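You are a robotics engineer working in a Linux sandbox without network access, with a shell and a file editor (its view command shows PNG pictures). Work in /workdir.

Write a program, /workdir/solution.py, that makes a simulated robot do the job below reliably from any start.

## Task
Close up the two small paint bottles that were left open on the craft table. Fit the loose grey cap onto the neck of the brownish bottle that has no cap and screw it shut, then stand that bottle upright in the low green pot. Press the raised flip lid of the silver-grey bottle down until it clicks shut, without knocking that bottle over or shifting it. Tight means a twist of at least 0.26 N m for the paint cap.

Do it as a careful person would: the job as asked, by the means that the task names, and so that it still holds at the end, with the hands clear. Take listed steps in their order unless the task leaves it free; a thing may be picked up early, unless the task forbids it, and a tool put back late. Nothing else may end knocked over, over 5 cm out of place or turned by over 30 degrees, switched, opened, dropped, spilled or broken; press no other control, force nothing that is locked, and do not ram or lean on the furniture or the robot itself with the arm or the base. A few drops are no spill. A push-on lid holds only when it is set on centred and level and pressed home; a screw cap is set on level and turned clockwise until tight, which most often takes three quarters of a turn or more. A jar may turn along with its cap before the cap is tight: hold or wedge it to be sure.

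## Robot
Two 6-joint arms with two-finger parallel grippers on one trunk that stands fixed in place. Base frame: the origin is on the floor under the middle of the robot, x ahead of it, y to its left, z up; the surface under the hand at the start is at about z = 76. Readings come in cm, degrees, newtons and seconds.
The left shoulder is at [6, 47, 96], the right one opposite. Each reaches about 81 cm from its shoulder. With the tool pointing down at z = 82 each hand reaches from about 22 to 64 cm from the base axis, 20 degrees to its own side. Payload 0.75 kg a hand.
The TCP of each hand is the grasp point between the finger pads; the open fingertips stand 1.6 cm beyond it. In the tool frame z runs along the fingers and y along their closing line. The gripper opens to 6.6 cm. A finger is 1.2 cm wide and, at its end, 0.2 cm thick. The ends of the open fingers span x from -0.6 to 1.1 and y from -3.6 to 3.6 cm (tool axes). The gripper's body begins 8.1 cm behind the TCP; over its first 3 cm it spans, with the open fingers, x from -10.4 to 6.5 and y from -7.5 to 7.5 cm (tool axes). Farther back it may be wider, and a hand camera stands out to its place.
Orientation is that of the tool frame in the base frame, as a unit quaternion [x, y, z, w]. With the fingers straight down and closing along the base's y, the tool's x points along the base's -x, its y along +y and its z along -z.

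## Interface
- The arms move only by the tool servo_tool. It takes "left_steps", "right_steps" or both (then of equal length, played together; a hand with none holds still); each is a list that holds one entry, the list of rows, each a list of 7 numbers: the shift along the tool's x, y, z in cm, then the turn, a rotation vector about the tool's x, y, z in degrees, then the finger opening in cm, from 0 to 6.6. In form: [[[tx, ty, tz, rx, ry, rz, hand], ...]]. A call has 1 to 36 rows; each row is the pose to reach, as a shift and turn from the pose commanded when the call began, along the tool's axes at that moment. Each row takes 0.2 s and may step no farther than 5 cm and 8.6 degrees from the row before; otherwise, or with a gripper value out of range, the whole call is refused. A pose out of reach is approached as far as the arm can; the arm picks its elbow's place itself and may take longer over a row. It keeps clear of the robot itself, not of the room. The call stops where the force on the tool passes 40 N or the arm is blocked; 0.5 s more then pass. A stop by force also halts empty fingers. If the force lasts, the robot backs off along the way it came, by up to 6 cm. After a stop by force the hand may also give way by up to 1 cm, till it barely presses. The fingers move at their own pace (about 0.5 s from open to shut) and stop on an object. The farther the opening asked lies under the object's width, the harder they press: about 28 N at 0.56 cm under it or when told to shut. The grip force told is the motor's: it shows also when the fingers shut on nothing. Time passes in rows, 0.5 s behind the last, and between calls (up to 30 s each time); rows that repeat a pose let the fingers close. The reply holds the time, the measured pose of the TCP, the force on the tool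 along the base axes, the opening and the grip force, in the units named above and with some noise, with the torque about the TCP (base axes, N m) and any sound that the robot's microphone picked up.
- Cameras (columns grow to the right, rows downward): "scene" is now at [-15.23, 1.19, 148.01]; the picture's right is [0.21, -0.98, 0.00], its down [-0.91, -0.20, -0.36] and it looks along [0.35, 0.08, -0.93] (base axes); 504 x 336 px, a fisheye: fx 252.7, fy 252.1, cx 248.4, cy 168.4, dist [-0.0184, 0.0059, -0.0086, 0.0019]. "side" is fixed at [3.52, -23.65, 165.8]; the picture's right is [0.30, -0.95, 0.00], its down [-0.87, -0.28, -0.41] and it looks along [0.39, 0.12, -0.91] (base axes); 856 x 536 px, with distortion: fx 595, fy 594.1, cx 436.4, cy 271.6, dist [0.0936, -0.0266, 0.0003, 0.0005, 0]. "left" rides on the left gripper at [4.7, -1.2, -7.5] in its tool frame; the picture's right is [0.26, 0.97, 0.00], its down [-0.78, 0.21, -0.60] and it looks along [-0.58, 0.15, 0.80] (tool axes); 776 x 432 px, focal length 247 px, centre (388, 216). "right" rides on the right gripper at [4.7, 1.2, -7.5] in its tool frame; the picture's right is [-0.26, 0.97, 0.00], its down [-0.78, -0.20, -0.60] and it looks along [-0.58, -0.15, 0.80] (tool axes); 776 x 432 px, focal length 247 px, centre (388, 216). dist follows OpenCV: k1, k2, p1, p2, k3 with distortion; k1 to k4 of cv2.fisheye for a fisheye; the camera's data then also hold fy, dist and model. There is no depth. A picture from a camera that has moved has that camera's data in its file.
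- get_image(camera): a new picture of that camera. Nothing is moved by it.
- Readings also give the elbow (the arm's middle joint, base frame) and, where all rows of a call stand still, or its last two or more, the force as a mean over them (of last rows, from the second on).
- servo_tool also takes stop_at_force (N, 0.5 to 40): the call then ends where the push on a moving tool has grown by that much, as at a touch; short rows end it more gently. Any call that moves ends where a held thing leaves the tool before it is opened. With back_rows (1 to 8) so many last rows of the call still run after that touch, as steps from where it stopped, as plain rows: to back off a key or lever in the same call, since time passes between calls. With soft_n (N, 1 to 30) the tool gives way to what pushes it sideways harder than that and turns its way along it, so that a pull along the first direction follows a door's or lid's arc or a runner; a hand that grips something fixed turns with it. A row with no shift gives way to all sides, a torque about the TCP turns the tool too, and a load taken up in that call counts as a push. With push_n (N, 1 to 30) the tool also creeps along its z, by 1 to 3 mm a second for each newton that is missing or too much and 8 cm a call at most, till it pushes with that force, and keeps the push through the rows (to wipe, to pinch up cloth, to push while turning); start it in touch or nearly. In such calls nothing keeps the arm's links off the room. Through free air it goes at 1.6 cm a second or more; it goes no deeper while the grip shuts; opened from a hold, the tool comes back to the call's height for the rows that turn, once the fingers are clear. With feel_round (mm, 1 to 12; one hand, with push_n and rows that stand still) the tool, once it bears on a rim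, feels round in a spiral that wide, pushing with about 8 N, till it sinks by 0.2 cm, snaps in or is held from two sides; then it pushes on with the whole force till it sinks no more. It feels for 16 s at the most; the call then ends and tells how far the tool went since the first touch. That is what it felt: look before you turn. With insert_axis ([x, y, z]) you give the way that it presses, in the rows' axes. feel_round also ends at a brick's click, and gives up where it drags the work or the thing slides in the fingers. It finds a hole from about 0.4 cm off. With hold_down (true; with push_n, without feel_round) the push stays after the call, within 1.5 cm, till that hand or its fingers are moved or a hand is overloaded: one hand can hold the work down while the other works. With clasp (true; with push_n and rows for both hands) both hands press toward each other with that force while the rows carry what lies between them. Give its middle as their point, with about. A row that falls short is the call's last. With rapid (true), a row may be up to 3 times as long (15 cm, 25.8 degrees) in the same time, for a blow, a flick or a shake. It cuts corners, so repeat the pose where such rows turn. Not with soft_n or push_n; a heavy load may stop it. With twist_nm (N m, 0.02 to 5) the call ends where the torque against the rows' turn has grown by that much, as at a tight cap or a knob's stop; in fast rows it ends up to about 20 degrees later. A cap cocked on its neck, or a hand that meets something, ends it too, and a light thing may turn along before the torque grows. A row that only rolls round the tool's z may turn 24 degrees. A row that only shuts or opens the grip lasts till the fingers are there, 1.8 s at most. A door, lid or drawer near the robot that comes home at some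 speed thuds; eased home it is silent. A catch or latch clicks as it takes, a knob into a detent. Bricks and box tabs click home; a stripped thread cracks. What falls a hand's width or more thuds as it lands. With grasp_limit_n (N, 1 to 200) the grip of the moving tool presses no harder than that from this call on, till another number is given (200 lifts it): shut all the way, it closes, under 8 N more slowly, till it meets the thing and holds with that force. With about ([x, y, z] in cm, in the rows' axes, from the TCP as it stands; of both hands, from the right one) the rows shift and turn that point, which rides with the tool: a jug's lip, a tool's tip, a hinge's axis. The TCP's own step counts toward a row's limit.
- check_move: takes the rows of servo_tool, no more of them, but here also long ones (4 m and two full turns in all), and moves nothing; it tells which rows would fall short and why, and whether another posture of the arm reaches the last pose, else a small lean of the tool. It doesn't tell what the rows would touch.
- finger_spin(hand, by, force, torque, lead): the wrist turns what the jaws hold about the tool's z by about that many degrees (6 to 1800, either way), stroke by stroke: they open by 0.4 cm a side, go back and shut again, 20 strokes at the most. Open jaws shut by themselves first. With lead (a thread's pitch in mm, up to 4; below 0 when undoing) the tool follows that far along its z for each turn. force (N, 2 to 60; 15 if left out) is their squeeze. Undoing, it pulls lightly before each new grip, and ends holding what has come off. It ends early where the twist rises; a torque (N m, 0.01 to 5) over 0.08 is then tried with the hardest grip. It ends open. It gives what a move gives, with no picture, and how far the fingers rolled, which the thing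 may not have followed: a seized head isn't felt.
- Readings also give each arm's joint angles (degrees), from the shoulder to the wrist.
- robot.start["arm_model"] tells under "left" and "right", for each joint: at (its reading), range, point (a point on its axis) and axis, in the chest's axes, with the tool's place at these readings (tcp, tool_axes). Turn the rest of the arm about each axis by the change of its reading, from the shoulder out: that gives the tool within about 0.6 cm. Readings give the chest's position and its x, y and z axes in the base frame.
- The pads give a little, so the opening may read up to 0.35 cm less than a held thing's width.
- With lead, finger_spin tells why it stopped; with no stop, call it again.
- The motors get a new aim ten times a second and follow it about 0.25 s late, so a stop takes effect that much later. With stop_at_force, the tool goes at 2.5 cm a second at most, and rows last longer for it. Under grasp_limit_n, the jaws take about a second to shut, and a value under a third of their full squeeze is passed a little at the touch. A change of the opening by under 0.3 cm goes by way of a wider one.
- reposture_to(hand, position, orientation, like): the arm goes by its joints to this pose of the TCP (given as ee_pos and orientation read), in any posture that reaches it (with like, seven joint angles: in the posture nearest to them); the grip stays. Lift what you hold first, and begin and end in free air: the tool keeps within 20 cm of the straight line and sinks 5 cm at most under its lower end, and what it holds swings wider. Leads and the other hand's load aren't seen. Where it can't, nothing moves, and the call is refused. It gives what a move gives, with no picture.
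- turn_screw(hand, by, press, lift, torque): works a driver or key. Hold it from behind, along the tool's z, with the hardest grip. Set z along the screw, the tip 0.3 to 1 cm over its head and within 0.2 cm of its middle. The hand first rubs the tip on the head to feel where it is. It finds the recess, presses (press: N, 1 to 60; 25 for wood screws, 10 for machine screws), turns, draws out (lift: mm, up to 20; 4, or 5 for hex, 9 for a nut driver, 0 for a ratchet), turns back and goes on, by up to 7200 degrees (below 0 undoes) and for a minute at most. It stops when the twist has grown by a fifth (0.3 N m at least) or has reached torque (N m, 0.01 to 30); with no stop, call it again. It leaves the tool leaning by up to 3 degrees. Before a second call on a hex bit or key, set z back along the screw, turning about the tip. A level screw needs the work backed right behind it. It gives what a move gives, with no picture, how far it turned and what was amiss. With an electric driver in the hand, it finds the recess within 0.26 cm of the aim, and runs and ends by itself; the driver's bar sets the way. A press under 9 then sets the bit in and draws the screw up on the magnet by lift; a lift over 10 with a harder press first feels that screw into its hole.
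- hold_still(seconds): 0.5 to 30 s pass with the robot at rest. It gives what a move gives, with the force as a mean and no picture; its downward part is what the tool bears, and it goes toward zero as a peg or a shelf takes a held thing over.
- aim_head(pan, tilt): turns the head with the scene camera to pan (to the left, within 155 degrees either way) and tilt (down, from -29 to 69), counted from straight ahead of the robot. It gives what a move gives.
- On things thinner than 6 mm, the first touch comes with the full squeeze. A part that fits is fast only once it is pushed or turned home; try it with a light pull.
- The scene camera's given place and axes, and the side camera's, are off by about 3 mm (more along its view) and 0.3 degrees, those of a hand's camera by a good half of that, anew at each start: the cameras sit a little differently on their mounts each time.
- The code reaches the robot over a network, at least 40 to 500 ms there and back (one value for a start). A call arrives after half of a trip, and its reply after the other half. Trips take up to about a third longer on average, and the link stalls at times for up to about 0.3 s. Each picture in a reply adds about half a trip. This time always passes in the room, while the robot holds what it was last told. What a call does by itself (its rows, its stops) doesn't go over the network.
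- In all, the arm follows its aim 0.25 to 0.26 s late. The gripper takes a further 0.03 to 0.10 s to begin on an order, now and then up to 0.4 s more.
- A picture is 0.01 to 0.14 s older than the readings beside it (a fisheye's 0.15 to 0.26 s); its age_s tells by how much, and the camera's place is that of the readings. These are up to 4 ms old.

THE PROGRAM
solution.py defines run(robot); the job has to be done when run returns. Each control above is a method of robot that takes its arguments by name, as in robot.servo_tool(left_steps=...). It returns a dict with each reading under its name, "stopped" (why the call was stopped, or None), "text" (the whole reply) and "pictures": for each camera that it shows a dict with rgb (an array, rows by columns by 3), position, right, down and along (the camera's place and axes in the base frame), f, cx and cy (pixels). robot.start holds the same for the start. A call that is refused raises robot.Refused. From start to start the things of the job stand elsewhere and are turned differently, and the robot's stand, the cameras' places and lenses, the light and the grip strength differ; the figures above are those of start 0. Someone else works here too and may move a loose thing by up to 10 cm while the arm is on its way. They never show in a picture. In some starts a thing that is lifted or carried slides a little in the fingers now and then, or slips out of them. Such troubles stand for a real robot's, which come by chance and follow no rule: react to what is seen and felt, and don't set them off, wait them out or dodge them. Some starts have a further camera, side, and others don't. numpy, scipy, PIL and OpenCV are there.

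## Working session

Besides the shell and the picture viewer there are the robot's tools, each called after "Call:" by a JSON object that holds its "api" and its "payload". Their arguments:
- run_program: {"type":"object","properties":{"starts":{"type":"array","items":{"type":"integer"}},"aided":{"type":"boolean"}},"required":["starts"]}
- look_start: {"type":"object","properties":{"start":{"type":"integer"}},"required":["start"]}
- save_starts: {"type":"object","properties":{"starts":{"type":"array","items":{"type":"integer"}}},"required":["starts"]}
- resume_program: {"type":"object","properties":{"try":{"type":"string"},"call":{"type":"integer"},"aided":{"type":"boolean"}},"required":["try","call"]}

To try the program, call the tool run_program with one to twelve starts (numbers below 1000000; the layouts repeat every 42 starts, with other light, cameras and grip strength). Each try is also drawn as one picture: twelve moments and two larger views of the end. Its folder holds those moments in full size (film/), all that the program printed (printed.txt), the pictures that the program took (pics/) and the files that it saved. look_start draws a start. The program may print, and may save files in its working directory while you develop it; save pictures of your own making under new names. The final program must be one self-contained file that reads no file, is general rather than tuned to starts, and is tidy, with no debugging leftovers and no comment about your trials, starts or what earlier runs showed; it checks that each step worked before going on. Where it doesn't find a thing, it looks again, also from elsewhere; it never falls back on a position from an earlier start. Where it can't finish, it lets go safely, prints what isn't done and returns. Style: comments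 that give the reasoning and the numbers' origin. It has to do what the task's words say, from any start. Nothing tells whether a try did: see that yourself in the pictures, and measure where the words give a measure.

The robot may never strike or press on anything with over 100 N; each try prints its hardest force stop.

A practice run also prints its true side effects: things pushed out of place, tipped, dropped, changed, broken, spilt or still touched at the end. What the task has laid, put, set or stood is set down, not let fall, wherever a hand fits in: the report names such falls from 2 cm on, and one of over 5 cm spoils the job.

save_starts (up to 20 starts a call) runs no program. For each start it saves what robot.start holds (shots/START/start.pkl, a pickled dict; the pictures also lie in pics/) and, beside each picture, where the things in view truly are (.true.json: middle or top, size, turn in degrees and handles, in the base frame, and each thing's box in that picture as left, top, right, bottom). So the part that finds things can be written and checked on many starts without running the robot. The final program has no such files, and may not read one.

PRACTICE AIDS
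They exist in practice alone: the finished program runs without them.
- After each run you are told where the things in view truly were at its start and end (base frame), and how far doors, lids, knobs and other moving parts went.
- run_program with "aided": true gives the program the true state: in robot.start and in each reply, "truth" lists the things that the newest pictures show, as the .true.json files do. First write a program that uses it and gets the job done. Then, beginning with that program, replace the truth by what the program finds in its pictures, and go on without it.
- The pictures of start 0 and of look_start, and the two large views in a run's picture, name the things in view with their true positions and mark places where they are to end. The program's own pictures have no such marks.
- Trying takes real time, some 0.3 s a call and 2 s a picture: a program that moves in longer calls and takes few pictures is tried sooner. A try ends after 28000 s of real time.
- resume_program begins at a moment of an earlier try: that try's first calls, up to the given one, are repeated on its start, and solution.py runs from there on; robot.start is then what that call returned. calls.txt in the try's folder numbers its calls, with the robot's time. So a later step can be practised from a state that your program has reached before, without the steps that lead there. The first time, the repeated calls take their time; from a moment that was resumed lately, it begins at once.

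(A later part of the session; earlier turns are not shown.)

```bash
cd /workdir && cat dev/p2_camera.py dev/p3_shapes.py
```

```text
# ---------------------------------------------------------------- pictures

# A finger's cross-sections as they show in its own camera: z, half width, thickness.
FINGER = [(1.7, 0.6, 0.35), (-3.0, 1.5, 2.7), (-3.6, 2.1, 4.0), (-5.0, 2.4, 4.6), (-8.0, 2.4, 4.6)]
FAINT = 0.035       # an edge of this contrast per pixel counts half; the wood's grain has less


class View:
    """A picture and the true pose of the camera that took it."""

    def __init__(self, picture, arm=None):
        self.picture, self.arm = picture, arm
        self.rgb = np.ascontiguousarray(picture["rgb"], np.uint8)
        self.lens = [float(picture.get(key, picture["f"])) for key in ("f", "fy", "cx", "cy")]
        self.place = self.given_place = np.array(picture["position"], float)
        self.axes = self.given_axes = turn(rotvec(
            np.array([picture["right"], picture["down"], picture["along"]]).T))
        self.free = np.zeros(self.rgb.shape[:2], np.uint8)   # where no finger hides the room
        self.free[3:-3, 3:-3] = 1
        if arm:
            self.joints = arm.joints()
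            self.gap = float(arm.read("finger_gap"))
            self.correct()
            self.mask_fingers()

    def true_pose(self, offset, mount):
        """The camera's place and axes, given the errors of the joints and of its mount."""
        read, read_axes, _ = self.arm.forward(self.joints)
        place, axes, _ = self.arm.forward(self.joints + offset)
        return (place + axes @ (read_axes.T @ (self.given_place - read) + mount[:3]),
                axes @ turn(mount[3:]) @ read_axes.T @ self.given_axes)

    def correct(self, play=0.0):
        self.place, self.axes = self.true_pose(self.arm.offset + play, self.arm.mount)

    def mask_fingers(self):
        """Blank the two fingers, which are wedges from one cross-section to the next."""
        place, axes, _ = self.arm.forward(self.joints + self.arm.offset)
        for side in (-1, 1):
            corners = np.array([[(x, side * (self.gap / 2 + y), z)
                                 for x in (-half_width, half_width) for y in (0, thickness)]
                                for z, half_width, thickness in FINGER])
            pixels = self.project(place + corners @ axes.T).astype(np.int32)
            for front, back in zip(pixels, pixels[1:]):
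                cv2.fillConvexPoly(self.free, cv2.convexHull(np.r_[front, back]), 0)
        self.free = cv2.erode(self.free, np.ones((5, 5), np.uint8))

    def pixels(self, u, v):
        """Pixels (column, row) of the rays with these slopes to the right and downward."""
        fx, fy, cx, cy = self.lens
        return np.stack([fx * u + cx, fy * v + cy], axis=-1)

    def project(self, points):
        """Pixels of points in the base frame."""
        x, y, z = np.moveaxis((points - self.place) @ self.axes, -1, 0)
        return self.pixels(x / np.maximum(z, 0.1), y / np.maximum(z, 0.1))

    @cached_property
    def edge_maps(self):
        """Thin edges as (cos, sin) of twice their normal's angle, spread over 1, 2 and 3 pixels.

        On logarithms an edge is as strong in the shade as in the sun; steps of hue count
        double, since shadows make none. The maps are kept in bytes to save memory.
        """
        logs = cv2.GaussianBlur(np.log(self.rgb + np.float32(25)), (0, 0), 0.8)
        red, green, blue = cv2.split(logs)
        image = cv2.merge([(red + green + blue) / 3, 1.5 * (red - blue), 2 * green - red - blue])
        across, down = (cv2.Sobel(image, -1, *order, scale=1 / 8) for order in ((1, 0), (0, 1)))
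        squared = ((across + 1j * down) ** 2).sum(axis=2)
        step = 2e4 * np.sqrt(squared)
        thin = cv2.Canny(np.int16(step.real), np.int16(step.imag), 1, 1, L2gradient=True)
        edges = (thin > 0) * self.free * squared / (np.abs(squared) + FAINT ** 2)
        edges = np.dstack([edges.real, edges.imag, np.abs(edges)]).astype(np.float32)
        maps = {}
        for blur in (1, 2, 3):
            spread = cv2.GaussianBlur(edges, (0, 0), blur) * blur * np.sqrt(2 * np.pi)
            spread = spread / np.maximum(spread[..., 2:], 1) * [1, 1, 0]
            maps[blur] = np.uint8(np.rint(127 * (spread + 1))) * self.free[..., None]
        return maps

    def edges_at(self, pixels, blur):
        """The edge map's cos and sin at these pixels, and whether the room is in sight there."""
        cos, sin, free = cv2.split(sample(self.edge_maps[blur], pixels) / np.float32(127))
        return cos - free, sin - free, free


def sample(image, pixels, how=cv2.INTER_LINEAR):
    """Image values at an array of pixels (rows by columns by 2); zero outside the image."""
    return cv2.remap(image, np.clip(pixels, -9, 9999).astype(np.float32), None, how)


def table_grid(x_range, y_range, step):
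    x, y = np.meshgrid(np.arange(*x_range, step), np.arange(*y_range, step), indexing="ij")
    return np.stack([x, y, np.full_like(x, TABLE)], axis=-1)


# ---------------------------------------------------------------- self-calibration

def table_features(view):
    """Marks in a picture, described as seen from straight above so that all views agree."""
    grid = table_grid((22, 88), (-62, 38), 0.1)
    pixels = view.project(grid)
    plan = sample(cv2.cvtColor(view.rgb, cv2.COLOR_RGB2GRAY), pixels, cv2.INTER_CUBIC)
    mask = cv2.erode(sample(view.free, pixels, cv2.INTER_NEAREST), np.ones((15, 15), np.uint8))
    sift = cv2.SIFT_create(contrastThreshold=0.012)
    # The strongest mark of each 1.2 cm cell, so that they spread over the whole picture.
    cells = {(int(k.pt[0] / 12), int(k.pt[1] / 12)): k
             for k in sorted(sift.detect(plan, mask), key=lambda k: k.response) if k.size < 15}
    if len(cells) < 15:
        return None
    for key in cells.values():
        key.angle = 0
    keys, descriptors = sift.compute(plan, list(cells.values()))
    spots = np.array([(k.pt[1] - 0.25, k.pt[0] - 0.25, 0.0) for k in keys]) * 0.1 + grid[0, 0]
    return spots, (spots - view.place) @ view.axes, descriptors


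def match_views(views):
    """Marks seen twice: the two views' numbers and the two rays in their cameras' axes."""
    features = [(i, f) for i, f in enumerate(map(table_features, views)) if f]
    numbers, rays = [], []
    for count, (i, (spots_i, rays_i, marks_i)) in enumerate(features):
        for j, (spots_j, rays_j, marks_j) in features[:count]:
            pairs = np.array([(best.queryIdx, best.trainIdx) for best, second
                              in cv2.BFMatcher().knnMatch(marks_i, marks_j, k=2)
                              if best.distance < 0.75 * second.distance])
            if len(pairs) < 15:
                continue
            _, good = cv2.findHomography(spots_i[pairs[:, 0], :2], spots_j[pairs[:, 1], :2],
                                         cv2.RANSAC, 1.0)
            if good is not None and good.sum() >= 12:
                pairs = pairs[good[:, 0] > 0]
                numbers += [(i, j)] * len(pairs)
                rays += [(rays_i[a], rays_j[b]) for a, b in pairs]
    return np.array(numbers, int).reshape(-1, 2), np.array(rays).reshape(-1, 2, 3)


def ray_misses(origins, rays):
    """How far pairs of rays pass each other, in units of the 0.3 px that a mark is good for."""
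    slopes = rays / rays[..., 2:]
    hits = origins + slopes * (TABLE + 0.5 - origins[..., 2:])
    noise = np.linalg.norm(hits - origins, axis=(1, 2))[:, None] * 0.3 / 247
    miss = (hits[:, 0, :2] - hits[:, 1, :2]) / noise
    spread = (slopes[:, 0, :2] - slopes[:, 1, :2]) / noise
    # Each mark takes the height that suits it best, within some 4 cm of the table.
    height = -(miss * spread).sum(1) / ((spread ** 2).sum(1) + 4.0 ** -2)
    return np.c_[miss + spread * height[:, None], height / 4.0]


def calibrate(arms, views):
    """Find the joint and mount errors that make the rays to the same marks meet.

    Returns for each arm how many pairs of rays bear the result out.
    """
    numbers, rays = match_views(views)
    if len(numbers) < 100:
        return [0] * len(arms)
    # Expected sizes, from the robot's description: joints 2.5 degrees, mount 2 mm and 0.2
    # degrees; and for each picture a little flex of the joints.
    size = np.r_[np.tile([2.5] * 6 + [0.2] * 6, len(arms)),
                 np.tile([0.07] * 3 + [0.15] * 3, len(views))]
    slots = [np.r_[12 * arms.index(view.arm) + np.arange(12), 12 * len(arms) + 6 * k + np.arange(6)]
             for k, view in enumerate(views)]
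    columns = np.repeat((6 * numbers[..., None] + np.arange(6)).reshape(-1, 12), 3, axis=0)
    errors = np.zeros(len(size))
    for tolerance in np.maximum(1.5, 40 * 0.55 ** np.arange(10)):
        places, axes = np.zeros((len(views), 3)), np.zeros((len(views), 3, 3))
        chain = np.zeros((6 * len(views), len(size)))   # how each error moves each camera
        for k, (view, slot) in enumerate(zip(views, slots)):
            own = np.r_[errors[slot[:6]] + errors[slot[12:]], errors[slot[6:12]]]
            places[k], axes[k] = view.true_pose(own[:6], own[6:])
            for n, nudged in enumerate(own + 1e-3 * np.eye(12)):
                place, turned = view.true_pose(nudged[:6], nudged[6:])
                change = np.r_[place - places[k], rotvec(turned @ axes[k].T)] / 1e-3
                chain[6 * k:6 * k + 6, slot[n::12]] = change[:, None]
        origins, lines = places[numbers], np.einsum("nkij,nkj->nki", axes[numbers], rays)
        miss = ray_misses(origins, lines)
        slopes = np.stack([ray_misses(origins + d[:, :3], lines + np.cross(np.radians(d[:, 3:]), lines))
                           - miss for d in 1e-4 * np.eye(12).reshape(12, 2, 6)], axis=-1) / 1e-4
        # 0.3: the same mark comes up in many pairs. The rest fades false matches out.
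        weight = 0.3 / np.sqrt(1 + (miss ** 2).sum(1, keepdims=True) / tolerance ** 2)
        system = sparse.csr_matrix(((slopes * weight[..., None]).ravel(), columns.ravel(),
                                    12 * np.arange(miss.size + 1)), (miss.size, len(chain)))
        errors -= np.linalg.solve(
            chain.T @ (system.T @ system).toarray() @ chain + np.diag(size ** -2.0),
            chain.T @ (system.T @ (miss * weight).ravel()) + errors / size ** 2)
    for k, arm in enumerate(arms):
        arm.offset, arm.mount = errors[12 * k:12 * k + 12].reshape(2, 6)
    for view, slot in zip(views, slots):
        view.correct(errors[slot[12:]])
    met = numbers[np.linalg.norm(miss, axis=1) < 2].ravel()
    return [sum(views[k].arm is arm for k in met) for arm in arms]


# ---------------------------------------------------------------- shapes

Fit = namedtuple("Fit", "foot axis score")


def upright(axis):
    return axis[2] > 0.7


class Shape:
    """A solid of revolution, given by the edges that it shows in a picture.

    sides: (radius, from height, to height) of cylinders, which show two straight outlines.
    rings: (radius, height, part) of circles. Seen from above, a "top" shows whole, a "far"
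    ring shows its far half and a "near" ring its near half; seen from below, all show the
    near half.
    """

    def __init__(self, name, radius, height, sides, rings, coloured=None):
        self.name, self.radius, self.height, self.coloured = name, radius, height, coloured
        arcs = {"top": range(-174, 180, 12), "near": range(-72, 73, 16), "far": range(108, 253, 16)}
        # Points on the edges: radius, height, angle from the side facing the camera, on a ring?
        points = [(radius, height, angle, False) for radius, low, high in sides
                  for angle in (-90, 90) for height in np.arange(low + 0.3, high, 0.6)]
        points += [(radius, height, angle, True) for radius, height, part in rings
                   for angle in arcs[part]]
        radii, self.heights, angles, ring = np.float32(points).T
        cos, sin = np.cos(np.radians(angles)), np.sin(np.radians(angles))
        self.in_front = (np.abs(angles) < 75) | (ring == 0)
        # Both in the terms of `frame` in agreement. From close by, a cylinder looks as
        # wide as if it stood nearer by its radius squared over twice the distance.
        self.points = np.array([radii * cos, radii * sin, self.heights,
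                                radii ** 2 / 2 * (1 - ring), np.ones_like(ring)])
        self.directions = np.array([-sin * ring, cos * ring, 1 - ring])

    def agreement(self, views, places, axes, blur):
        """For each pose, the share of the outline in sight that lies on edges of its direction."""
        met, seen = np.zeros((2, len(places)))
        for view in views:
            foot = (places - view.place) @ view.axes
            axis = np.broadcast_to(axes @ view.axes, foot.shape)
            level = -(foot * axis).sum(1, keepdims=True)
            toward = -foot - level * axis
            distance = np.maximum(np.linalg.norm(toward, axis=1, keepdims=True), self.radius)
            toward = unit(toward)
            frame = np.float32([toward, np.cross(axis, toward), axis, toward / distance, foot]).T
            x, y, z = frame.copy() @ self.points
            dx, dy, dz = frame[..., :3].copy() @ self.directions
            u, v = x / np.maximum(z, 0.1), y / np.maximum(z, 0.1)
            du, dv = dx - u * dz, dy - v * dz
            cos, sin, free = view.edges_at(view.pixels(u, v), blur)
            shown = self.in_front | (level > self.heights)
            along = (cos * (dv * dv - du * du) - 2 * sin * du * dv) / (du * du + dv * dv + 1e-9)
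            met += (along * shown).mean(axis=1)
            seen += (free * shown).mean(axis=1)
        return met / np.maximum(seen, 0.5 * np.sqrt(len(views)))

    def fit(self, views, foot, spread, axis=UP, tilt=0.0):
        """The pose near the given one that agrees best.

        spread (cm along x, y, z) and tilt (degrees about the middle) tell how far off the given
        pose may be. Random poses are tried, then more round the best, on ever sharper edges.
        """
        size = np.r_[np.broadcast_to(spread, 3), [np.radians(tilt)] * 3]
        chance = np.random.default_rng(0)
        mean, root = np.zeros(6), np.eye(6)
        for blur, count in [(3, 4000)] + [(2, 600)] * 3 + [(1, 400)] * 6:
            tries = mean + chance.normal(size=(count, 6)) @ root
            axes = unit(axis + (tries * size)[:, 3:])
            feet = foot + (tries * size)[:, :3] + (axis - axes) * self.height / 2
            scores = self.agreement(views, feet, axes, blur)
            # Of poses that agree equally, those nearer to the given one come first.
            best = np.argsort(0.005 * (tries ** 2) @ (size > 0) - scores)[:40]
            mean = tries[best[0]]
            root = np.linalg.qr((tries[best] - mean) / np.sqrt(40), mode="r")
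        return Fit(feet[best[0]], axes[best[0]], scores[best[0]])

    def resting(self, spot, axis):
        """Where its foot is if it rests on that spot of the table, on an end or on its side."""
        middle = self.height / 2 if abs(axis[2]) > 0.7 else self.radius
        return spot + middle * UP - axis * self.height / 2

    def search(self, views, directions):
        """The best pose on the table with its axis near one of these directions, or None."""
        grid = table_grid(*IN_REACH, 0.4)
        parts = np.array_split(grid.reshape(-1, 3), grid.size // 2000 + 1)
        scores = np.array([
            np.hstack([self.agreement(views, self.resting(part, axis), axis, 3) for part in parts])
            for axis in directions]).reshape(-1, *grid.shape[:2])
        best, axes = scores.max(axis=0), np.array(directions)[scores.argmax(axis=0)]
        peaks = best == ndimage.maximum_filter(best, 9)
        first = np.argsort(-best[peaks])[:4]
        fits = [self.fit(views, self.resting(spot, axis), 0.3, axis, 0 if upright(axis) else 4)
                for spot, axis in zip(grid[peaks][first], axes[peaks][first])]
        return best_of(fit for fit in fits if fit.score > FOUND and self.coloured(views, fit))


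def best_of(fits):
    return max(filter(None, fits), key=lambda fit: fit.score, default=None)


def colour(views, fit, radius, heights):
    """Median log colour of a cylinder round the fit's axis, on the side facing each camera."""
    samples = [np.zeros((1, 3))]
    for view in views:
        toward = unit(np.cross(np.cross(fit.axis, view.place - fit.foot), fit.axis))
        ring = turn(np.outer(range(-50, 51, 20), fit.axis)) @ toward * radius
        pixels = view.project(fit.foot + ring + np.outer(heights, fit.axis)[:, None])
        samples.append(sample(view.rgb, pixels)[sample(view.free, pixels) > 0])
    return np.log(np.median(np.vstack(samples), axis=0) + 5)


def dark_label(views, fit):
    """The brown bottle's label is far darker than its shoulder; the silver one's is not."""
    return (colour(views, fit, 1.7, [4, 5, 6, 6.7]) - colour(views, fit, 1.6, [7.5]))[2] < -0.5


def grey_top(views, fit):
    red, _, blue = colour(views, fit, 0.7, [2.2])
    return red - blue < 0.45


def green_wall(views, fit):
    red, green, _ = colour(views, fit, 3.9, [4.5, 5.5])
    return green - red > -0.1


IN_REACH = (24, 64), (-60, 22)
SURE, FOUND, STILL_THERE = 0.5, 0.4, 0.3
BODY, FOOT, LABEL = (1.7, 0.2, 7.4), (1.65, 0.1, "near"), (1.7, 7.2, "near")
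NECK, MOUTH = (1.05, 8.0, 9.4), (1.0, 9.4, "top")
BROWN = Shape("brown bottle", 1.7, 9.4, [BODY, NECK], [FOOT, LABEL, MOUTH], dark_label)
CAPPED = Shape("capped bottle", 1.7, 10.4, [BODY, (1.4, 8.1, 10.2)],
               [FOOT, LABEL, (1.4, 8.05, "near"), (1.36, 10.28, "top")], dark_label)
SILVER = Shape("silver bottle", 2.0, 13.0, [BODY, (1.4, 8.1, 9.7)],
               [FOOT, (1.4, 8.05, "near"), (1.4, 9.7, "near")],
               lambda views, fit: not dark_label(views, fit))
CAP = Shape("cap", 1.5, 2.3, [(1.4, 0.0, 2.2)], [(1.4, 0.0, "near"), (1.36, 2.23, "top")], lambda views, fit: True)
POT = Shape("green pot", 4.3, 6.4, [], [(3.35, 6.5, "top")], green_wall)
OPENING = Shape("bottle's neck", 1.7, 9.4, [NECK], [LABEL, MOUTH])
COLLAR = Shape("silver bottle", 1.7, 9.7, [(1.4, 8.1, 9.7)],
               [FOOT, (1.4, 8.05, "near"), (1.4, 9.7, "near")])
LID = Shape("flip lid", 1.4, 0.6, [], [(1.36, 0.27, "top"), (1.36, -0.27, "near")])


def lid_pose(sightings):
    """Azimuth of the flip lid's hinge and the lid's angle, from (view, bottle's foot) pairs."""
    azimuths, angles = (a.ravel() for a in np.meshgrid(range(0, 360, 6), range(0, 151, 6)))
    out = turn(np.outer(azimuths, UP))[..., 0]
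    cos, sin = np.cos(np.radians(angles))[:, None], np.sin(np.radians(angles))[:, None]
    normals = sin * out + cos * UP
    # The hinge lies 9.7 cm high and 1.47 cm off the axis; the lid is 0.56 cm thick.
    middles = 9.7 * UP + 1.47 * (out - cos * out + sin * UP) + 0.28 * normals
    scores = 0
    for view, foot in sightings:
        facing = np.sign(((view.place - foot - middles) * normals).sum(-1, keepdims=True))
        scores += LID.agreement([view], foot + middles, facing * normals, 2)
    return azimuths[scores.argmax()], angles[scores.argmax()]


def cap_pose(views, fit):
    return fit[:2]
```

```bash
cd /workdir && sed -n 1,400p dev/p4_job.py
```

```text
# ---------------------------------------------------------------- looking and handling

# Poses of the TCP: x, y, height over the table, azimuth, pitch. Those of the survey cover the
# table in reach and turn every joint by a different amount, so that its error stands out.
SURVEY = {
    "right": [(32, -42, 20, 40, 50), (36, -38, 20, 40, 50), (40, -48, 20, 30, 110),
              (38, -34, 24, 70, 110), (40, -34, 24, 20, 110), (50, -40, 24, -30, 110),
              (50, -22, 20, -90, 110), (34, -30, 20, -30, 60), (28, -20, 20, -10, 50),
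              (36, 0, 20, -20, 60), (30, 2, 20, 50, 60), (36, -8, 24, 20, 100),
              (34, -28, 24, 20, 90)],
    "left": [(30, 20, 20, -90, 60), (48, 20, 20, -90, 50), (32, 6, 20, -90, 100),
             (30, -6, 20, -30, 70), (28, -4, 20, 10, 40), (36, 6, 24, -20, 100),
             (44, 10, 29, 70, 110)]}
PARK = {"right": (32, -38, 22, 10, 85), "left": (30, 26, 24, -40, 70)}
CLEAR = 17.0        # with the TCP this high, the fingertips pass 2 cm over the raised lid
# The left hand holds a bottle high on its body, nearly level, to leave room above it.
HOLD_HEIGHT, HOLD_PITCH = 6.0, 10.0
# Height of the TCP over a thing's foot; on a cap the fingertips stay just over its lower edge.
GRASP_HEIGHT = {BROWN: 6.5, CAP: 2.0, CAPPED: 10.1}
BODY_GAP, CAP_GAP = 3.2, 2.7    # what the fingers read on a bottle's body and on a cap

# A gripper as balls (x, y, z, radius in tool axes): fingers and their rail, camera, motor, wrist.
HAND = np.array(
    [(0, side * y, z, radius) for side in (-1, 1) for y, z, radius in
     [(3.6, 1, 0.7), (4.1, -1, 1.2), (4.8, -3.2, 1.9), (5.2, -5.8, 2.3),
      (5.6, -10, 2.2), (2, -10, 2.2)]]
    + [(4.5, 0, -9, 2.3), (-8.5, 0, -12, 2.9), (-4.5, 0, -12, 2.5)]
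    + [(0, 0, z, 4) for z in (-14, -20, -26)])


def hand_balls(places, axes):
    """The balls of a hand at all these places of its TCP."""
    return np.vstack([np.c_[place + HAND[:, :3] @ axes.T, HAND[:, 3]] for place in places])


def gap_between(balls, others):
    distances = np.linalg.norm(balls[:, None, :3] - others[:, :3], axis=-1)
    return (distances - balls[:, None, 3] - others[:, 3]).min()


def hover(place, axes):
    """From where a steep hand comes down to a place: along its fingers, for up to 8 cm."""
    rise = max(TABLE + CLEAR - place[2], 0)
    return place + rise * UP + max(rise / axes[2, 2], -8) * axes[:, 2] * [1, 1, 0]


def way_down(place, axes):
    return np.linspace(hover(place, axes), place, 4)


class Places(dict):
    """Where the foot of each thing was seen last."""

    def __missing__(self, thing):
        raise Trouble(f"the {thing.name} is not to be found")


class Worker:
    """Both arms and what they know of the table. The right hand carries, the left one holds."""

    def __init__(self, robot):
        self.link = Link(robot)
        self.left, self.right = Arm(self.link, "left"), Arm(self.link, "right")
        self.calibrated = False
        self.surveys = 0
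        self.at = Places()
        self.fallen = {}        # the axis of each thing that does not stand upright
        self.load = None        # the thing in the right hand,
        self.seat = None        # its foot and axis in the tool's frame,
        self.grasp_axes = None  # and the tool's axes when it was picked up

    # ------------------------------------------------------------ looking

    def look(self, arm):
        return View(self.link.call("get_image", camera=arm.side)["pictures"][arm.side], arm)

    def survey(self):
        """Pictures of the table by both hands, from other places than the time before."""
        shift = (0, 2, -2)[self.surveys % 3]
        self.surveys += 1
        views = []
        self.park(self.left)
        for arm in (self.right, self.left):
            for x, y, height, azimuth, pitch in SURVEY[arm.side]:
                arm.move(above((x - abs(shift), y), height + abs(shift)),
                         tool_axes(azimuth + 5 * shift, pitch))
                views.append(self.look(arm))
            self.park(arm)
        if not self.calibrated and min(calibrate([self.left, self.right], views)) < 200:
            raise Trouble("too few marks on the table show to calibrate the arms")
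        self.calibrated = True
        return views

    @staticmethod
    def refit(view, shape, foot, spread=0.4, axis=UP, tilt=0.0):
        """The pose of a thing that is expected there; it must show, or it has been moved."""
        fit = shape.fit([view], foot, spread, axis, tilt)
        if fit.score < STILL_THERE:
            raise Trouble(f"the {shape.name} does not show where it should be")
        return fit

    def note(self, thing, foot, axis):
        self.at[thing], self.fallen[thing] = foot, axis
        if upright(axis):
            del self.fallen[thing]

    def sight(self, arm, thing, shape=None):
        """Measure a thing's place anew. Each arm does so itself, as the two differ by 2 to 5 mm."""
        view = self.look(arm)
        fit = self.refit(view, shape or thing, self.at[thing], 0.4,
                         self.fallen.get(thing, UP), 3.0 * (thing in self.fallen))
        self.note(thing, fit.foot, fit.axis)
        return view, fit.foot

    # ------------------------------------------------------------ room to move

    def room(self, balls, but):
        """How far these balls stay from all things but one, each taken as a cylinder."""
        gaps = [np.hypot(np.maximum(apart(balls, foot) - thing.radius, 0),
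                         np.maximum(balls[:, 2] - foot[2] - thing.height, 0)) - balls[:, 3]
                for thing, foot in self.at.items() if thing is not but]
        return np.min(gaps, initial=np.inf)

    def room_at(self, thing, places, axes):
        """The right hand's room as it comes down to these places; -inf if out of its reach."""
        way = np.vstack([way_down(place, axes) for place in places])
        # 1.5 cm of reach stay in hand, and the wrist stays off its stops and its straight pose.
        for place in way + 1.5 * heading(self.right.bearing(places[0])):
            q = self.right.posture(place, axes)
            if q is None or abs(q[3]) > 70 or q[4] < 15 or abs(q[5]) > 140:
                return -np.inf
        balls, (left, left_axes) = hand_balls(way, axes), self.left.pose()
        return min(self.room(balls, thing), gap_between(balls, hand_balls([left], left_axes)) + 1.5)

    def roomy_axes(self, thing, places, choices):
        """The first choice of axes that leaves 1.5 cm of room, else the one that leaves most."""
        rooms = []
        for axes in choices:
            rooms.append(self.room_at(thing, places, axes))
            if rooms[-1] >= 1.5:
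                break
        if max(rooms) < 0:
            raise Trouble(f"the right hand cannot get at the {thing.name}")
        return choices[np.argmax(rooms)]

    def fan(self, place, pitches):
        """Choices of axes for the right hand at a place, those in line with the arm first."""
        return [tool_axes(self.right.bearing(place) + aside, pitch)
                for pitch in pitches for aside in (0, -20, 20, -40, 40, -65, 65, -90)]

    def hurdle(self, thing, start, goal):
        """Height of the tallest thing in the way of one that is carried from start to goal."""
        way = np.linspace(start, goal, 25)
        return max((other.height for other, foot in self.at.items() if other is not thing
                    and apart(way, foot).min() < thing.radius + other.radius + 0.8), default=0)

    def free_spot(self, thing, wish, hand):
        """A spot near the wish with room for the thing and for the balls hand(spot)."""
        def cost(spot):
            balls = np.vstack([hand(spot)] + [np.r_[spot + height * UP, 4.5] for height in (2, 12)])
            return (0.06 * apart(spot, wish) + 0.15 * self.hurdle(thing, self.at[thing], spot)
                    - min(self.room(balls, thing), 4))
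        return min((above((wish[0] + x, wish[1] + y), 0.2)
                    for x in (-2, 0, 3) for y in range(-8, 13, 2)), key=cost)

    # ------------------------------------------------------------ empty hands

    def withdraw(self, arm):
        """Draw an open hand back along its fingers and up, clear of the things."""
        place, axes = arm.pose()
        if axes[2, 2] > -0.45:
            azimuth = azimuth_of(axes[:, 2])
            arm.move(place - 5 * axes[:, 2], pace=1.5)
            place = place - 9 * heading(azimuth)
            arm.move(above(place, 10.5))
            arm.swing(above(place, 19), tool_axes(azimuth, 55))
        elif place[2] < TABLE + CLEAR - 1:
            arm.move(hover(place, axes), pace=1.5)

    def park(self, arm):
        if arm.opening != OPEN:
            arm.open()
        self.withdraw(arm)
        x, y, height, azimuth, pitch = PARK[arm.side]
        arm.move(above((x, y), height), tool_axes(azimuth, pitch))

    @staticmethod
    def close_on(arm, thing, gap):
        arm.shut()
        if abs(arm.gap() - gap) > 0.45:
            raise Trouble(f"the fingers shut to {arm.gap():.1f} cm, not on the {thing.name}")

    def holding_balls(self, foot):
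        """The left hand on its way to hold a bottle that stands there."""
        axes = tool_axes(self.left.bearing(foot), HOLD_PITCH)
        return hand_balls(foot + HOLD_HEIGHT * UP - np.outer([0, 3, 6, 9], axes[:, 2]), axes)

    def hold(self, thing):
        """Grip a bottle from the side with the left hand; returns the sightings on the way."""
        if self.room(self.holding_balls(self.at[thing]), thing) < 0:
            raise Trouble(f"the left hand cannot get at the {thing.name}")
        left = self.left
        azimuth = left.bearing(self.at[thing])
        axes = tool_axes(azimuth, HOLD_PITCH)
        start = self.at[thing] - 9 * heading(azimuth)
        left.move(above(start, 19), tool_axes(azimuth, 55))
        sightings = [self.sight(left, thing)]
        left.swing(above(start, 10.5), axes)
        for back, within in ((4.0, 0.4), (0.2, 0.15)):
            sightings.append(self.sight(left, thing))
            left.move(self.at[thing] + HOLD_HEIGHT * UP - back * axes[:, 2], axes, 1.2, within)
        self.close_on(left, thing, BODY_GAP)
        return sightings

    # ------------------------------------------------------------ carrying

    def grasp_point(self, thing, axes):
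        """Where the TCP goes. What has fallen is taken at its middle with the very fingertips."""
        if thing in self.fallen:
            return self.at[thing] + self.fallen[thing] * thing.height / 2 - 1.0 * axes[:, 2]
        return self.at[thing] + GRASP_HEIGHT[thing] * UP

    def pick(self, thing, axes):
        """Grip a thing with the right hand, looking twice on the way down."""
        right = self.right
        right.move(hover(self.grasp_point(thing, axes), axes), axes)
        for back, within in ((4.0, 0.4), (0.0, 0.15)):
            self.sight(right, thing)
            right.move(self.grasp_point(thing, axes) - back * axes[:, 2], axes, 1.5, within)
        place, tool = right.pose()
        by_cap = thing is CAP or (thing is CAPPED and thing not in self.fallen)
        self.close_on(right, thing, CAP_GAP if by_cap else BODY_GAP)
        self.load, self.grasp_axes = thing, axes
        self.seat = (self.at[thing] - place) @ tool, self.fallen.get(thing, UP) @ tool

    def load_pose(self):
        place, axes = self.right.pose()
        return place + axes @ self.seat[0], axes @ self.seat[1]

    def loaded(self):
        return self.load is not None and self.right.gap() > 1.5

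    def check_load(self):
        """Look how the load sits, as it may slide down in the fingers; returns the picture."""
        if not self.loaded():
            raise Trouble(f"the {self.load.name} has slipped out")
        view = self.look(self.right)
        foot, axis = self.load_pose()
        fit = self.refit(view, self.load, foot, [0.3, 0.3, 0.6], axis, 3.0)
        place, axes = self.right.pose()
        self.seat = (fit.foot - place) @ axes, fit.axis @ axes
        return view

    def bring(self, foot, axes=None, pace=1.5, within=None):
        """Move the load's foot there. A lean beyond the 2 degrees of a fit's noise is taken out."""
        axes = self.right.pose()[1] if axes is None else axes
        lean = np.degrees(np.cross(axes @ self.seat[1], UP))
        if upright(axes @ self.seat[1]) and np.linalg.norm(lean) > 3:
            axes = turn(lean) @ axes
        self.right.move(foot - axes @ self.seat[0], axes, pace, within)

    def carry(self, goal, axes):
        """Take the load over the goal, as low as is safe; returns a picture taken there."""
        start = self.load_pose()[0] * [1, 1, 0] + goal * UP
        way = np.linspace(start, goal, 25) - axes @ self.seat[0]
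        # 1.8 cm: a slide in the fingers of about 1 cm, and the arm's sag.
        lift = (self.hurdle(self.load, start, goal) + 1.8) * UP
        while self.room(hand_balls(way + lift, axes), self.load) < 0.5:
            lift += UP
        self.bring(start + lift, within=0.3)
        self.check_load()
        self.bring(goal + lift, axes)
        return self.check_load()

    def put_down(self, foot, axes=None, look=True):
        """Set the load down, 2.5 mm deeper than needed so that it bears, and draw back."""
        if look:
            self.bring(foot + 1.4 * UP, axes)
            self.check_load()
        self.bring(foot + 0.5 * UP, axes, 1.0, 0.2)
        self.bring(foot - 0.25 * UP, axes, 0.25)
        self.note(self.load, foot, self.load_pose()[1])
        self.load = None
        self.right.open()
        self.withdraw(self.right)

    def shift(self, thing, spot):
        """Move a standing thing to a spot. A leaning hand reaches farther than a plumb one."""
        ends = np.array([self.at[thing], spot]) + GRASP_HEIGHT[thing] * UP
        axes = self.roomy_axes(thing, ends[:1], self.fan(ends[0], (70, 60, 80, 50, 40)))
        self.pick(thing, axes)
        self.carry(spot, axes)
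        self.put_down(spot, axes, look=False)
        self.sight(self.right, thing)

    def turn_up(self, thing):
        """Bring a fallen thing one regrasp nearer to standing.

        From a pitch of 130 to one of 40 degrees the hand tips it by a quarter turn, which it can
        do only leaning sideways. A thing that lies otherwise is first laid crosswise to the arm.
        """
        right, axis = self.right, self.fallen[thing]
        middle = self.at[thing] + axis * thing.height / 2
        along, bearing = azimuth_of(axis), right.bearing(middle)
        if upright(-axis):
            plans = [(bearing + aside, 40, 130) for aside in (-75, 75, -50, 50, -100, 100)]
        else:
            plans = [(along, 130, 40), (along + 180, 40, 130)]
            plans += [(along + half, pitch, pitch) for pitch in (90, 70, 110, 50) for half in (0, 180)]
        rooms = [min(self.room_at(thing, [middle], tool_axes(*plan[:2])), 1.0) for plan in plans]
        azimuth, pitch, last_pitch = plans[np.argmax(rooms)]
        self.pick(thing, self.roomy_axes(thing, [middle], [tool_axes(azimuth, pitch)]))
        axes = tool_axes(right.bearing(above(SPARE_SPOT, 0))
                         + np.copysign(90, wrap(azimuth - bearing)), last_pitch)
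        spot = self.free_spot(thing, SPARE_SPOT, lambda spot: hand_balls([spot + 2 * UP], axes))
        foot = thing.resting(spot, axes @ self.seat[1])
        right.move(hover(*right.pose()) + 3 * UP, pace=1.5)
        right.move(hover(foot - axes @ self.seat[0], axes) + 3 * UP, axes, 1.5)
        self.check_load()
        self.put_down(foot, axes)
        self.sight(right, thing)
        self.park(right)

    def put_back(self):
        if self.loaded():
            foot, now = self.at[self.load], self.load_pose()[0]
            lift = self.hurdle(self.load, now, foot) + 2.0
            for place in (now, foot):
                self.bring(above(place, lift), self.grasp_axes)
            self.put_down(foot, self.grasp_axes, look=False)

    def let_go(self):
        """Put the load back where it came from and park both hands, as far as that goes."""
        for action in (self.put_back, lambda: self.park(self.right), lambda: self.park(self.left)):
            try:
                action()
            except Trouble as trouble:
                print(f"While letting go: {trouble}")
        self.load = None


# ---------------------------------------------------------------- the job

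WORK_SPOT = (35, -9)    # here the right hand reaches from straight above, the left from the side
SPARE_SPOT = (38, -22)  # well within the right hand's reach, and off the left hand's way
ON_NECK = 8.05          # height of a tight cap's lower edge; a loose one sits 0.35 cm higher
POT_FLOOR = 0.4
TIGHT = 0.26            # N m, from the task
ATTEMPTS = 5


def is_tight(twists):
    """Whether the twists felt, one for each 3 degrees, show the cap to be tight.

    They scatter by about 0.06 N m, so 0.2 more than needed is aimed at. A weak grip lets the
    bottle turn along before that; after 60 degrees of this, 0.08 more will do.
    """
    return max(twists, default=0) >= TIGHT + (0.2 if len(twists) < 20 else 0.08)


class Job(Worker):
    def __init__(self, robot):
        super().__init__(robot)
        self.surveyed = False   # whether self.at can be trusted
        self.bottles = [BROWN]  # what the brown bottle may look like by now
        self.turned = 0.0       # how far the cap has run on its thread

    def attempt(self, step):
        """Do a step; after trouble let go, look at the whole table again and start it anew."""
        for _ in range(ATTEMPTS):
            try:
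                if not self.surveyed:
                    self.find_things()
                step()
                return True
            except Trouble as trouble:
                print(f"Trouble: {trouble}")
                self.surveyed = False
                self.let_go()
        return False

    # ------------------------------------------------------------ finding

    def find_things(self):
        """Survey the table, and once more from elsewhere if a thing does not show."""
        for _ in range(2):
            views = self.survey()
            found = [self.find(views, [POT]), self.find(views, [SILVER]),
                     self.find(views, self.bottles, may_lie=True)]
            if found[-1] is CAPPED:
                self.forget(CAP)
            else:
                found.append(self.find(views, [CAP], may_lie=True))
            if all(found):
                break
        self.surveyed = True

    def find(self, views, shapes, may_lie=False):
```

```bash
cd /workdir && sed -n 400,900p dev/p4_job.py; cat dev/dbg.py
```

```text
    def find(self, views, shapes, may_lie=False):
        """Note and return that one of a thing's shapes which shows best, or None."""
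        best, kind = None, None
        for directions in [[UP], [heading(a) for a in range(0, 360, 12)]][:1 + may_lie]:
            for shape in shapes:
                fit = shape.search(views, directions)
                if fit and best_of([best, fit]) is fit:
                    best, kind = fit, shape
            if best and best.score > SURE:
                break
        if best:
            self.forget(*shapes)
            self.note(kind, *(cap_pose(views, best) if kind is CAP else best[:2]))
        return kind

    def forget(self, *things):
        for thing in things:
            self.at.pop(thing, None)
            self.fallen.pop(thing, None)

    def stand_up_fallen(self):
        for thing in list(self.fallen):
            for _ in range(3):
                if thing in self.fallen:
                    self.turn_up(thing)
        if self.fallen:
            raise Trouble("what has fallen does not get upright")

    # ------------------------------------------------------------ the screw cap

    def cap_bottle(self):
        self.stand_up_fallen()
        bottle = CAPPED if CAPPED in self.at else BROWN
        spot = self.free_spot(bottle, WORK_SPOT, self.holding_balls)
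        if apart(self.at[bottle], spot) > 2.0:
            self.shift(bottle, spot)
        if bottle is BROWN:
            self.fetch_cap_near()
        self.park(self.right)
        self.hold(bottle)
        # Within 50 degrees of this azimuth the right hand's camera and motor clear the left hand.
        facing = self.left.bearing(self.at[bottle])
        if bottle is BROWN:
            top = self.at[CAP] + GRASP_HEIGHT[CAP] * UP
            self.pick(CAP, self.roomy_axes(CAP, [top], self.fan(top, [90])))
            self.set_cap_on(tool_axes(facing + 40))
            cap = self.load_pose()[0]
        else:
            self.pick(CAPPED, tool_axes(facing + 40))
            cap = self.at[CAPPED] + ON_NECK * UP
        self.load = None
        cap = self.screw_cap(cap, facing + 50, facing - 48)
        self.bottles = [CAPPED]
        self.forget(BROWN, CAP)
        self.at[CAPPED] = cap - ON_NECK * UP
        self.park(self.right)
        self.park(self.left)

    def fetch_cap_near(self):
        """The cap has to be gripped from straight above; move it to where that can be done."""
        top = self.at[CAP] + GRASP_HEIGHT[CAP] * UP
        if not any(self.room_at(CAP, [top], axes) > 0.5 for axes in self.fan(top, [90])):
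            self.shift(CAP, self.free_spot(
                CAP, SPARE_SPOT, lambda spot: hand_balls([spot + 2 * UP], self.fan(spot, [70])[0])))

    def set_cap_on(self, axes):
        """Set the cap in the right hand on the neck; it is on when it has sunk 0.55 cm or more."""
        self.bring(self.at[CAP] + 1.8 * UP, within=0.4)
        beside = self.at[BROWN] + 6.0 * unit((self.at[CAP] - self.at[BROWN]) * [1, 1, 0])
        self.bring(self.at[CAP] + 11.4 * UP, pace=2.0)
        self.bottles, self.turned = [BROWN, CAPPED], 0.0
        for _ in range(3):
            # From 3 cm aside one picture shows both the cap and the neck, so errors cancel.
            self.bring(self.at[BROWN] + 11.4 * UP - 3.0 * axes[:, 0], axes, 2.0)
            self.at[BROWN] = self.refit(self.check_load(), OPENING, self.at[BROWN], 0.5).foot
            mouth = self.at[BROWN] + BROWN.height * UP
            self.bring(mouth + 1.1 * UP, axes, within=0.2)
            self.bring(mouth + 0.4 * UP, axes, 0.5, 0.12)
            self.right.rows(np.zeros((10, 6)), push_n=8, feel_round=3)
            cap = self.load_pose()[0]
            if mouth[2] - cap[2] > 0.55 and apart(cap, mouth) < 0.7:
                return
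            self.bring(above(cap, 11.4))
        raise Trouble("the cap does not sink onto the neck")

    def screw_cap(self, cap, first, last):
        """Turn the gripped cap in strokes between two azimuths until tight; returns its foot."""
        right = self.right
        idle = [0.05]   # the wrist's friction, felt again after each stroke that runs freely
        twists = []
        for _ in range(9):
            stroke = right.roll_to(last)
            if twists or right.roll(stroke, 5, twist_nm=0.2):
                while right.roll_to(last) > 0 and not is_tight(twists) and len(twists) < 60:
                    right.roll(3, 1.5)
                    twists.append(right.twist() - np.mean(idle))
            else:
                idle.append(right.twist())
                self.turned += stroke
            right.open(5.5)
            if is_tight(twists):
                return self.refit(self.look(right), CAP, cap, 0.5).foot
            right.roll(right.roll_to(first), 20)
            cap = self.refit(self.look(right), CAP, cap, 0.5).foot
            right.move(cap + GRASP_HEIGHT[CAP] * UP, tool_axes(first), within=0.12)
            self.close_on(right, CAP, CAP_GAP)
        raise Trouble("the cap does not get tight")

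    # ------------------------------------------------------------ the pot

    def stand_in_pot(self):
        """Carry the bottle by its tight cap, since the fingers do not fit into the pot with it."""
        self.stand_up_fallen()
        ends = np.array([self.at[CAPPED], self.at[POT] + 2 * UP]) + GRASP_HEIGHT[CAPPED] * UP
        axes = self.roomy_axes(CAPPED, ends, self.fan(ends[1], (90, 75, 60)))
        if apart(*ends) > 2.0:
            self.pick(CAPPED, axes)
            self.at[POT] = self.refit(self.carry(self.at[POT], axes), POT, self.at[POT]).foot
            self.bring(self.at[POT] + (POT.height + 1.3) * UP, axes, within=0.25)
            self.put_down(self.at[POT] + POT_FLOOR * UP, axes)
        else:
            self.right.move(hover(ends[0], axes), axes)
        view, pot = self.sight(self.right, POT)
        bottle = self.refit(view, CAPPED, self.at[CAPPED], 0.5, UP, 4.0)
        if apart(bottle.foot, pot) > 2.0 or bottle.axis[2] < np.cos(np.radians(8)):
            raise Trouble("the bottle does not stand upright in the pot")
        self.park(self.right)

    # ------------------------------------------------------------ the flip lid

    def shut_lid(self):
        """While the left hand holds the bottle, shut fingers sweep the lid over and press it."""
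        right = self.right
        sightings = self.hold(SILVER)
        top = self.at[SILVER] + ON_NECK * UP
        onlooker = tool_axes(right.bearing(top), 45)
        right.move(top - 12 * onlooker[:, 2], onlooker)
        sightings.append(self.sight(right, SILVER, COLLAR))
        foot, hinge = self.at[SILVER], heading(lid_pose(sightings)[0])
        # The fingertips go down behind the hinge, across 1.3 cm over the shut lid's height, and
        # on to its front half, where a push has most leverage on the catch.
        way = [foot + behind * hinge + height * UP
               for behind, height in [(3.4, 15.5), (3.4, 11.6), (0.0, 11.6), (-0.7, 11.0)]]
        axes = self.roomy_axes(SILVER, np.array(way[1::2]) + 1.2 * UP, self.fan(top, (55, 45, 35)))
        tip = axes @ [0.5, 0.0, TIP]
        right.shut()
        clicks = self.link.clicks
        for point, pace in zip(way, (2.0, 1.0, 0.4, 0.3)):
            right.move(point - tip, axes, pace, 0.25)
        for depth in np.arange(0.4, 1.7, 0.2):
            if self.link.clicks == clicks:
                right.move(way[-1] - depth * UP - tip, axes, 0.2)
        right.move(way[-1] + 3 * UP - tip, axes, 1.0)
        right.move(top - 12 * axes[:, 2], axes)
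        right.open()
        if self.link.clicks == clicks:
            raise Trouble("the flip lid has not clicked")
        view = self.look(right)
        self.refit(view, CAP, foot + ON_NECK * UP)      # shut, it looks like the other cap
        if lid_pose([(view, foot)])[1] > 15:
            raise Trouble("the flip lid has sprung open again")
        self.park(right)
        self.park(self.left)


def run(robot):
    job = Job(robot)
    capped = job.attempt(job.cap_bottle)
    done = {"screwing the cap on the brown bottle": capped,
            "standing that bottle in the green pot": capped and job.attempt(job.stand_in_pot),
            "shutting the silver bottle's flip lid": job.attempt(job.shut_lid)}
    for step in done:
        print("Done:" if done[step] else "NOT done:", step)


# ======== development wrapper
import pickle as _pk, time as _tm, traceback as _tb
np.set_printoptions(precision=2, suppress=True, linewidth=200)
_LOG = []
_TXT = open('dbg.txt', 'w')
_TRUE = {}
def dbg(*a):
    print(*[round(float(x), 2) if isinstance(x, (float, np.floating)) else x for x in a], file=_TXT, flush=True)
def _truth(T):
    o = {}
    for t in T or []:
        n = t['name']
        if n == 'water pot' and 'centre' in t: o['pot'] = t
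        elif n == 'silver paint bottle': o['silver'] = t
        elif n == 'silver bottle flip lid': o['lid'] = t
        elif n == 'stone taupe paint bottle': o['brown'] = t
        elif n == 'stone taupe bottle flip lid': o['caplid'] = t
    for t in T or []:
        if t['name'] == 'paint cap' and 'caplid' in o and np.linalg.norm(np.array(t['centre']) - o['caplid']['centre']) < 2.5: o['cap'] = t
    o.pop('caplid', None)
    o = {k: [b for a, b in t.items() if a in ('centre', 'yaw', 'tilt', 'now')] for k, t in o.items()}
    new = {k: v for k, v in o.items() if _TRUE.get(k) != v}
    _TRUE.update(o)
    return ' '.join(f'{k}={v}' for k, v in new.items()).replace(', ', ',')
class _Spy:
    def __init__(s, robot):
        s._r = robot; s.start = robot.start; s.Refused = robot.Refused; s.n = 0
        _LOG.append(('start', {}, {k: v for k, v in robot.start.items() if k != 'pictures'}))
        dbg('START', _truth(robot.start.get('truth')))
    def __getattr__(s, name):
        def f(**kw):
            r = getattr(s._r, name)(**kw); s.n += 1
            _LOG.append((name, kw, r))
            if name != 'get_image':
                h = kw.get('hand') or ('left' if 'left_steps' in kw else 'right')
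                extra = {k: v for k, v in r.items() if k not in s.start and 'allow a turn' not in k and k != 'truth' and 'mean force' not in k and 'stopped' not in k}
                if 't' in r:
                    dbg(f'  #{s.n}', h[0], 'p', r[h + '_ee_pos'], 'q6', r[h + '_joint angles'][6], 'F', r[h + '_ft_force'], 'Tz', r[h + '_wrist_torque'][2], 'g', r[h + '_finger_gap'], r[h + '_gripper_force'], {k: v for k, v in kw.items() if 'steps' not in k} or '', (r['stopped'] or '')[28:100], extra or '', _truth(r.get('truth')))
                else: dbg(f'  #{s.n}', name, r['text'])
            else: dbg(f'  #{s.n} pic', kw['camera'], _truth(r.get('truth')))
            return {k: v for k, v in r.items() if k != 'truth'}
        return f
def note(key, val): _LOG.append(('note', key, val))
_fit = Shape.fit
def _fit2(s, views, place, spread, axis=UP, tilt=0.0):
    r = _fit(s, views, place, spread, axis, tilt)
    dbg('FIT', s.name, len(views), r[0], 'd', r[0] - place, *(['lean', np.degrees(r[1][:2])] if tilt else []), 'score', r[2])
    note('fit', (s.name, len(views), place, spread, axis, tilt, tuple(r), dict(_TRUE)))
    return r
Shape.fit = _fit2
_follow = Arm.follow
def _follow2(s, path):
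    p0 = s.pose()[0]; _follow(s, path); p = s.forward(path[-1])[0]
    note('miss', (s.side, p - p0, s.pose()[0] - p, path[-1], s.joints() + s.offset - path[-1]))
Arm.follow = _follow2
_cal = calibrate
def calibrate(arms, views):
    r = _cal(arms, views); c = [x for a in arms for x in (a.offset, a.mount)]
    dbg('CAL', r, *c); note('calib', c)
    return r
def _trace(name):
    f = getattr(Job, name)
    def g(s, *a, **k):
        dbg('>>', name, *[getattr(x, 'name', getattr(x, 'side', '')) for x in a]); note('tag', name)
        try: return f(s, *a, **k)
        except Trouble as e: dbg('!!', name, e); raise
    setattr(Job, name, g)
for _n in ('find_things', 'turn_up', 'carry', 'park', 'hold', 'pick', 'put_down', 'shift', 'cap_bottle', 'set_cap_on', 'screw_cap', 'stand_in_pot', 'shut_lid', 'let_go'):
    if hasattr(Job, _n): _trace(_n)
_lp = lid_pose
def lid_pose(s):
    r = _lp(s); dbg('LID', *r); return r
_print = print
def print(*a, **k):
    if not k and not str(a[0]).startswith('Done'): dbg('SAY', *a)
    _print(*a, **k)
_run = run
def run(robot):
    t = _tm.process_time()
    try: _run(_Spy(robot))
    except Exception: print(_tb.format_exc()[-200:]); dbg(_tb.format_exc())
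    dbg('cpu', _tm.process_time() - t)
    _pk.dump(_LOG, open('log.pkl', 'wb'))
```

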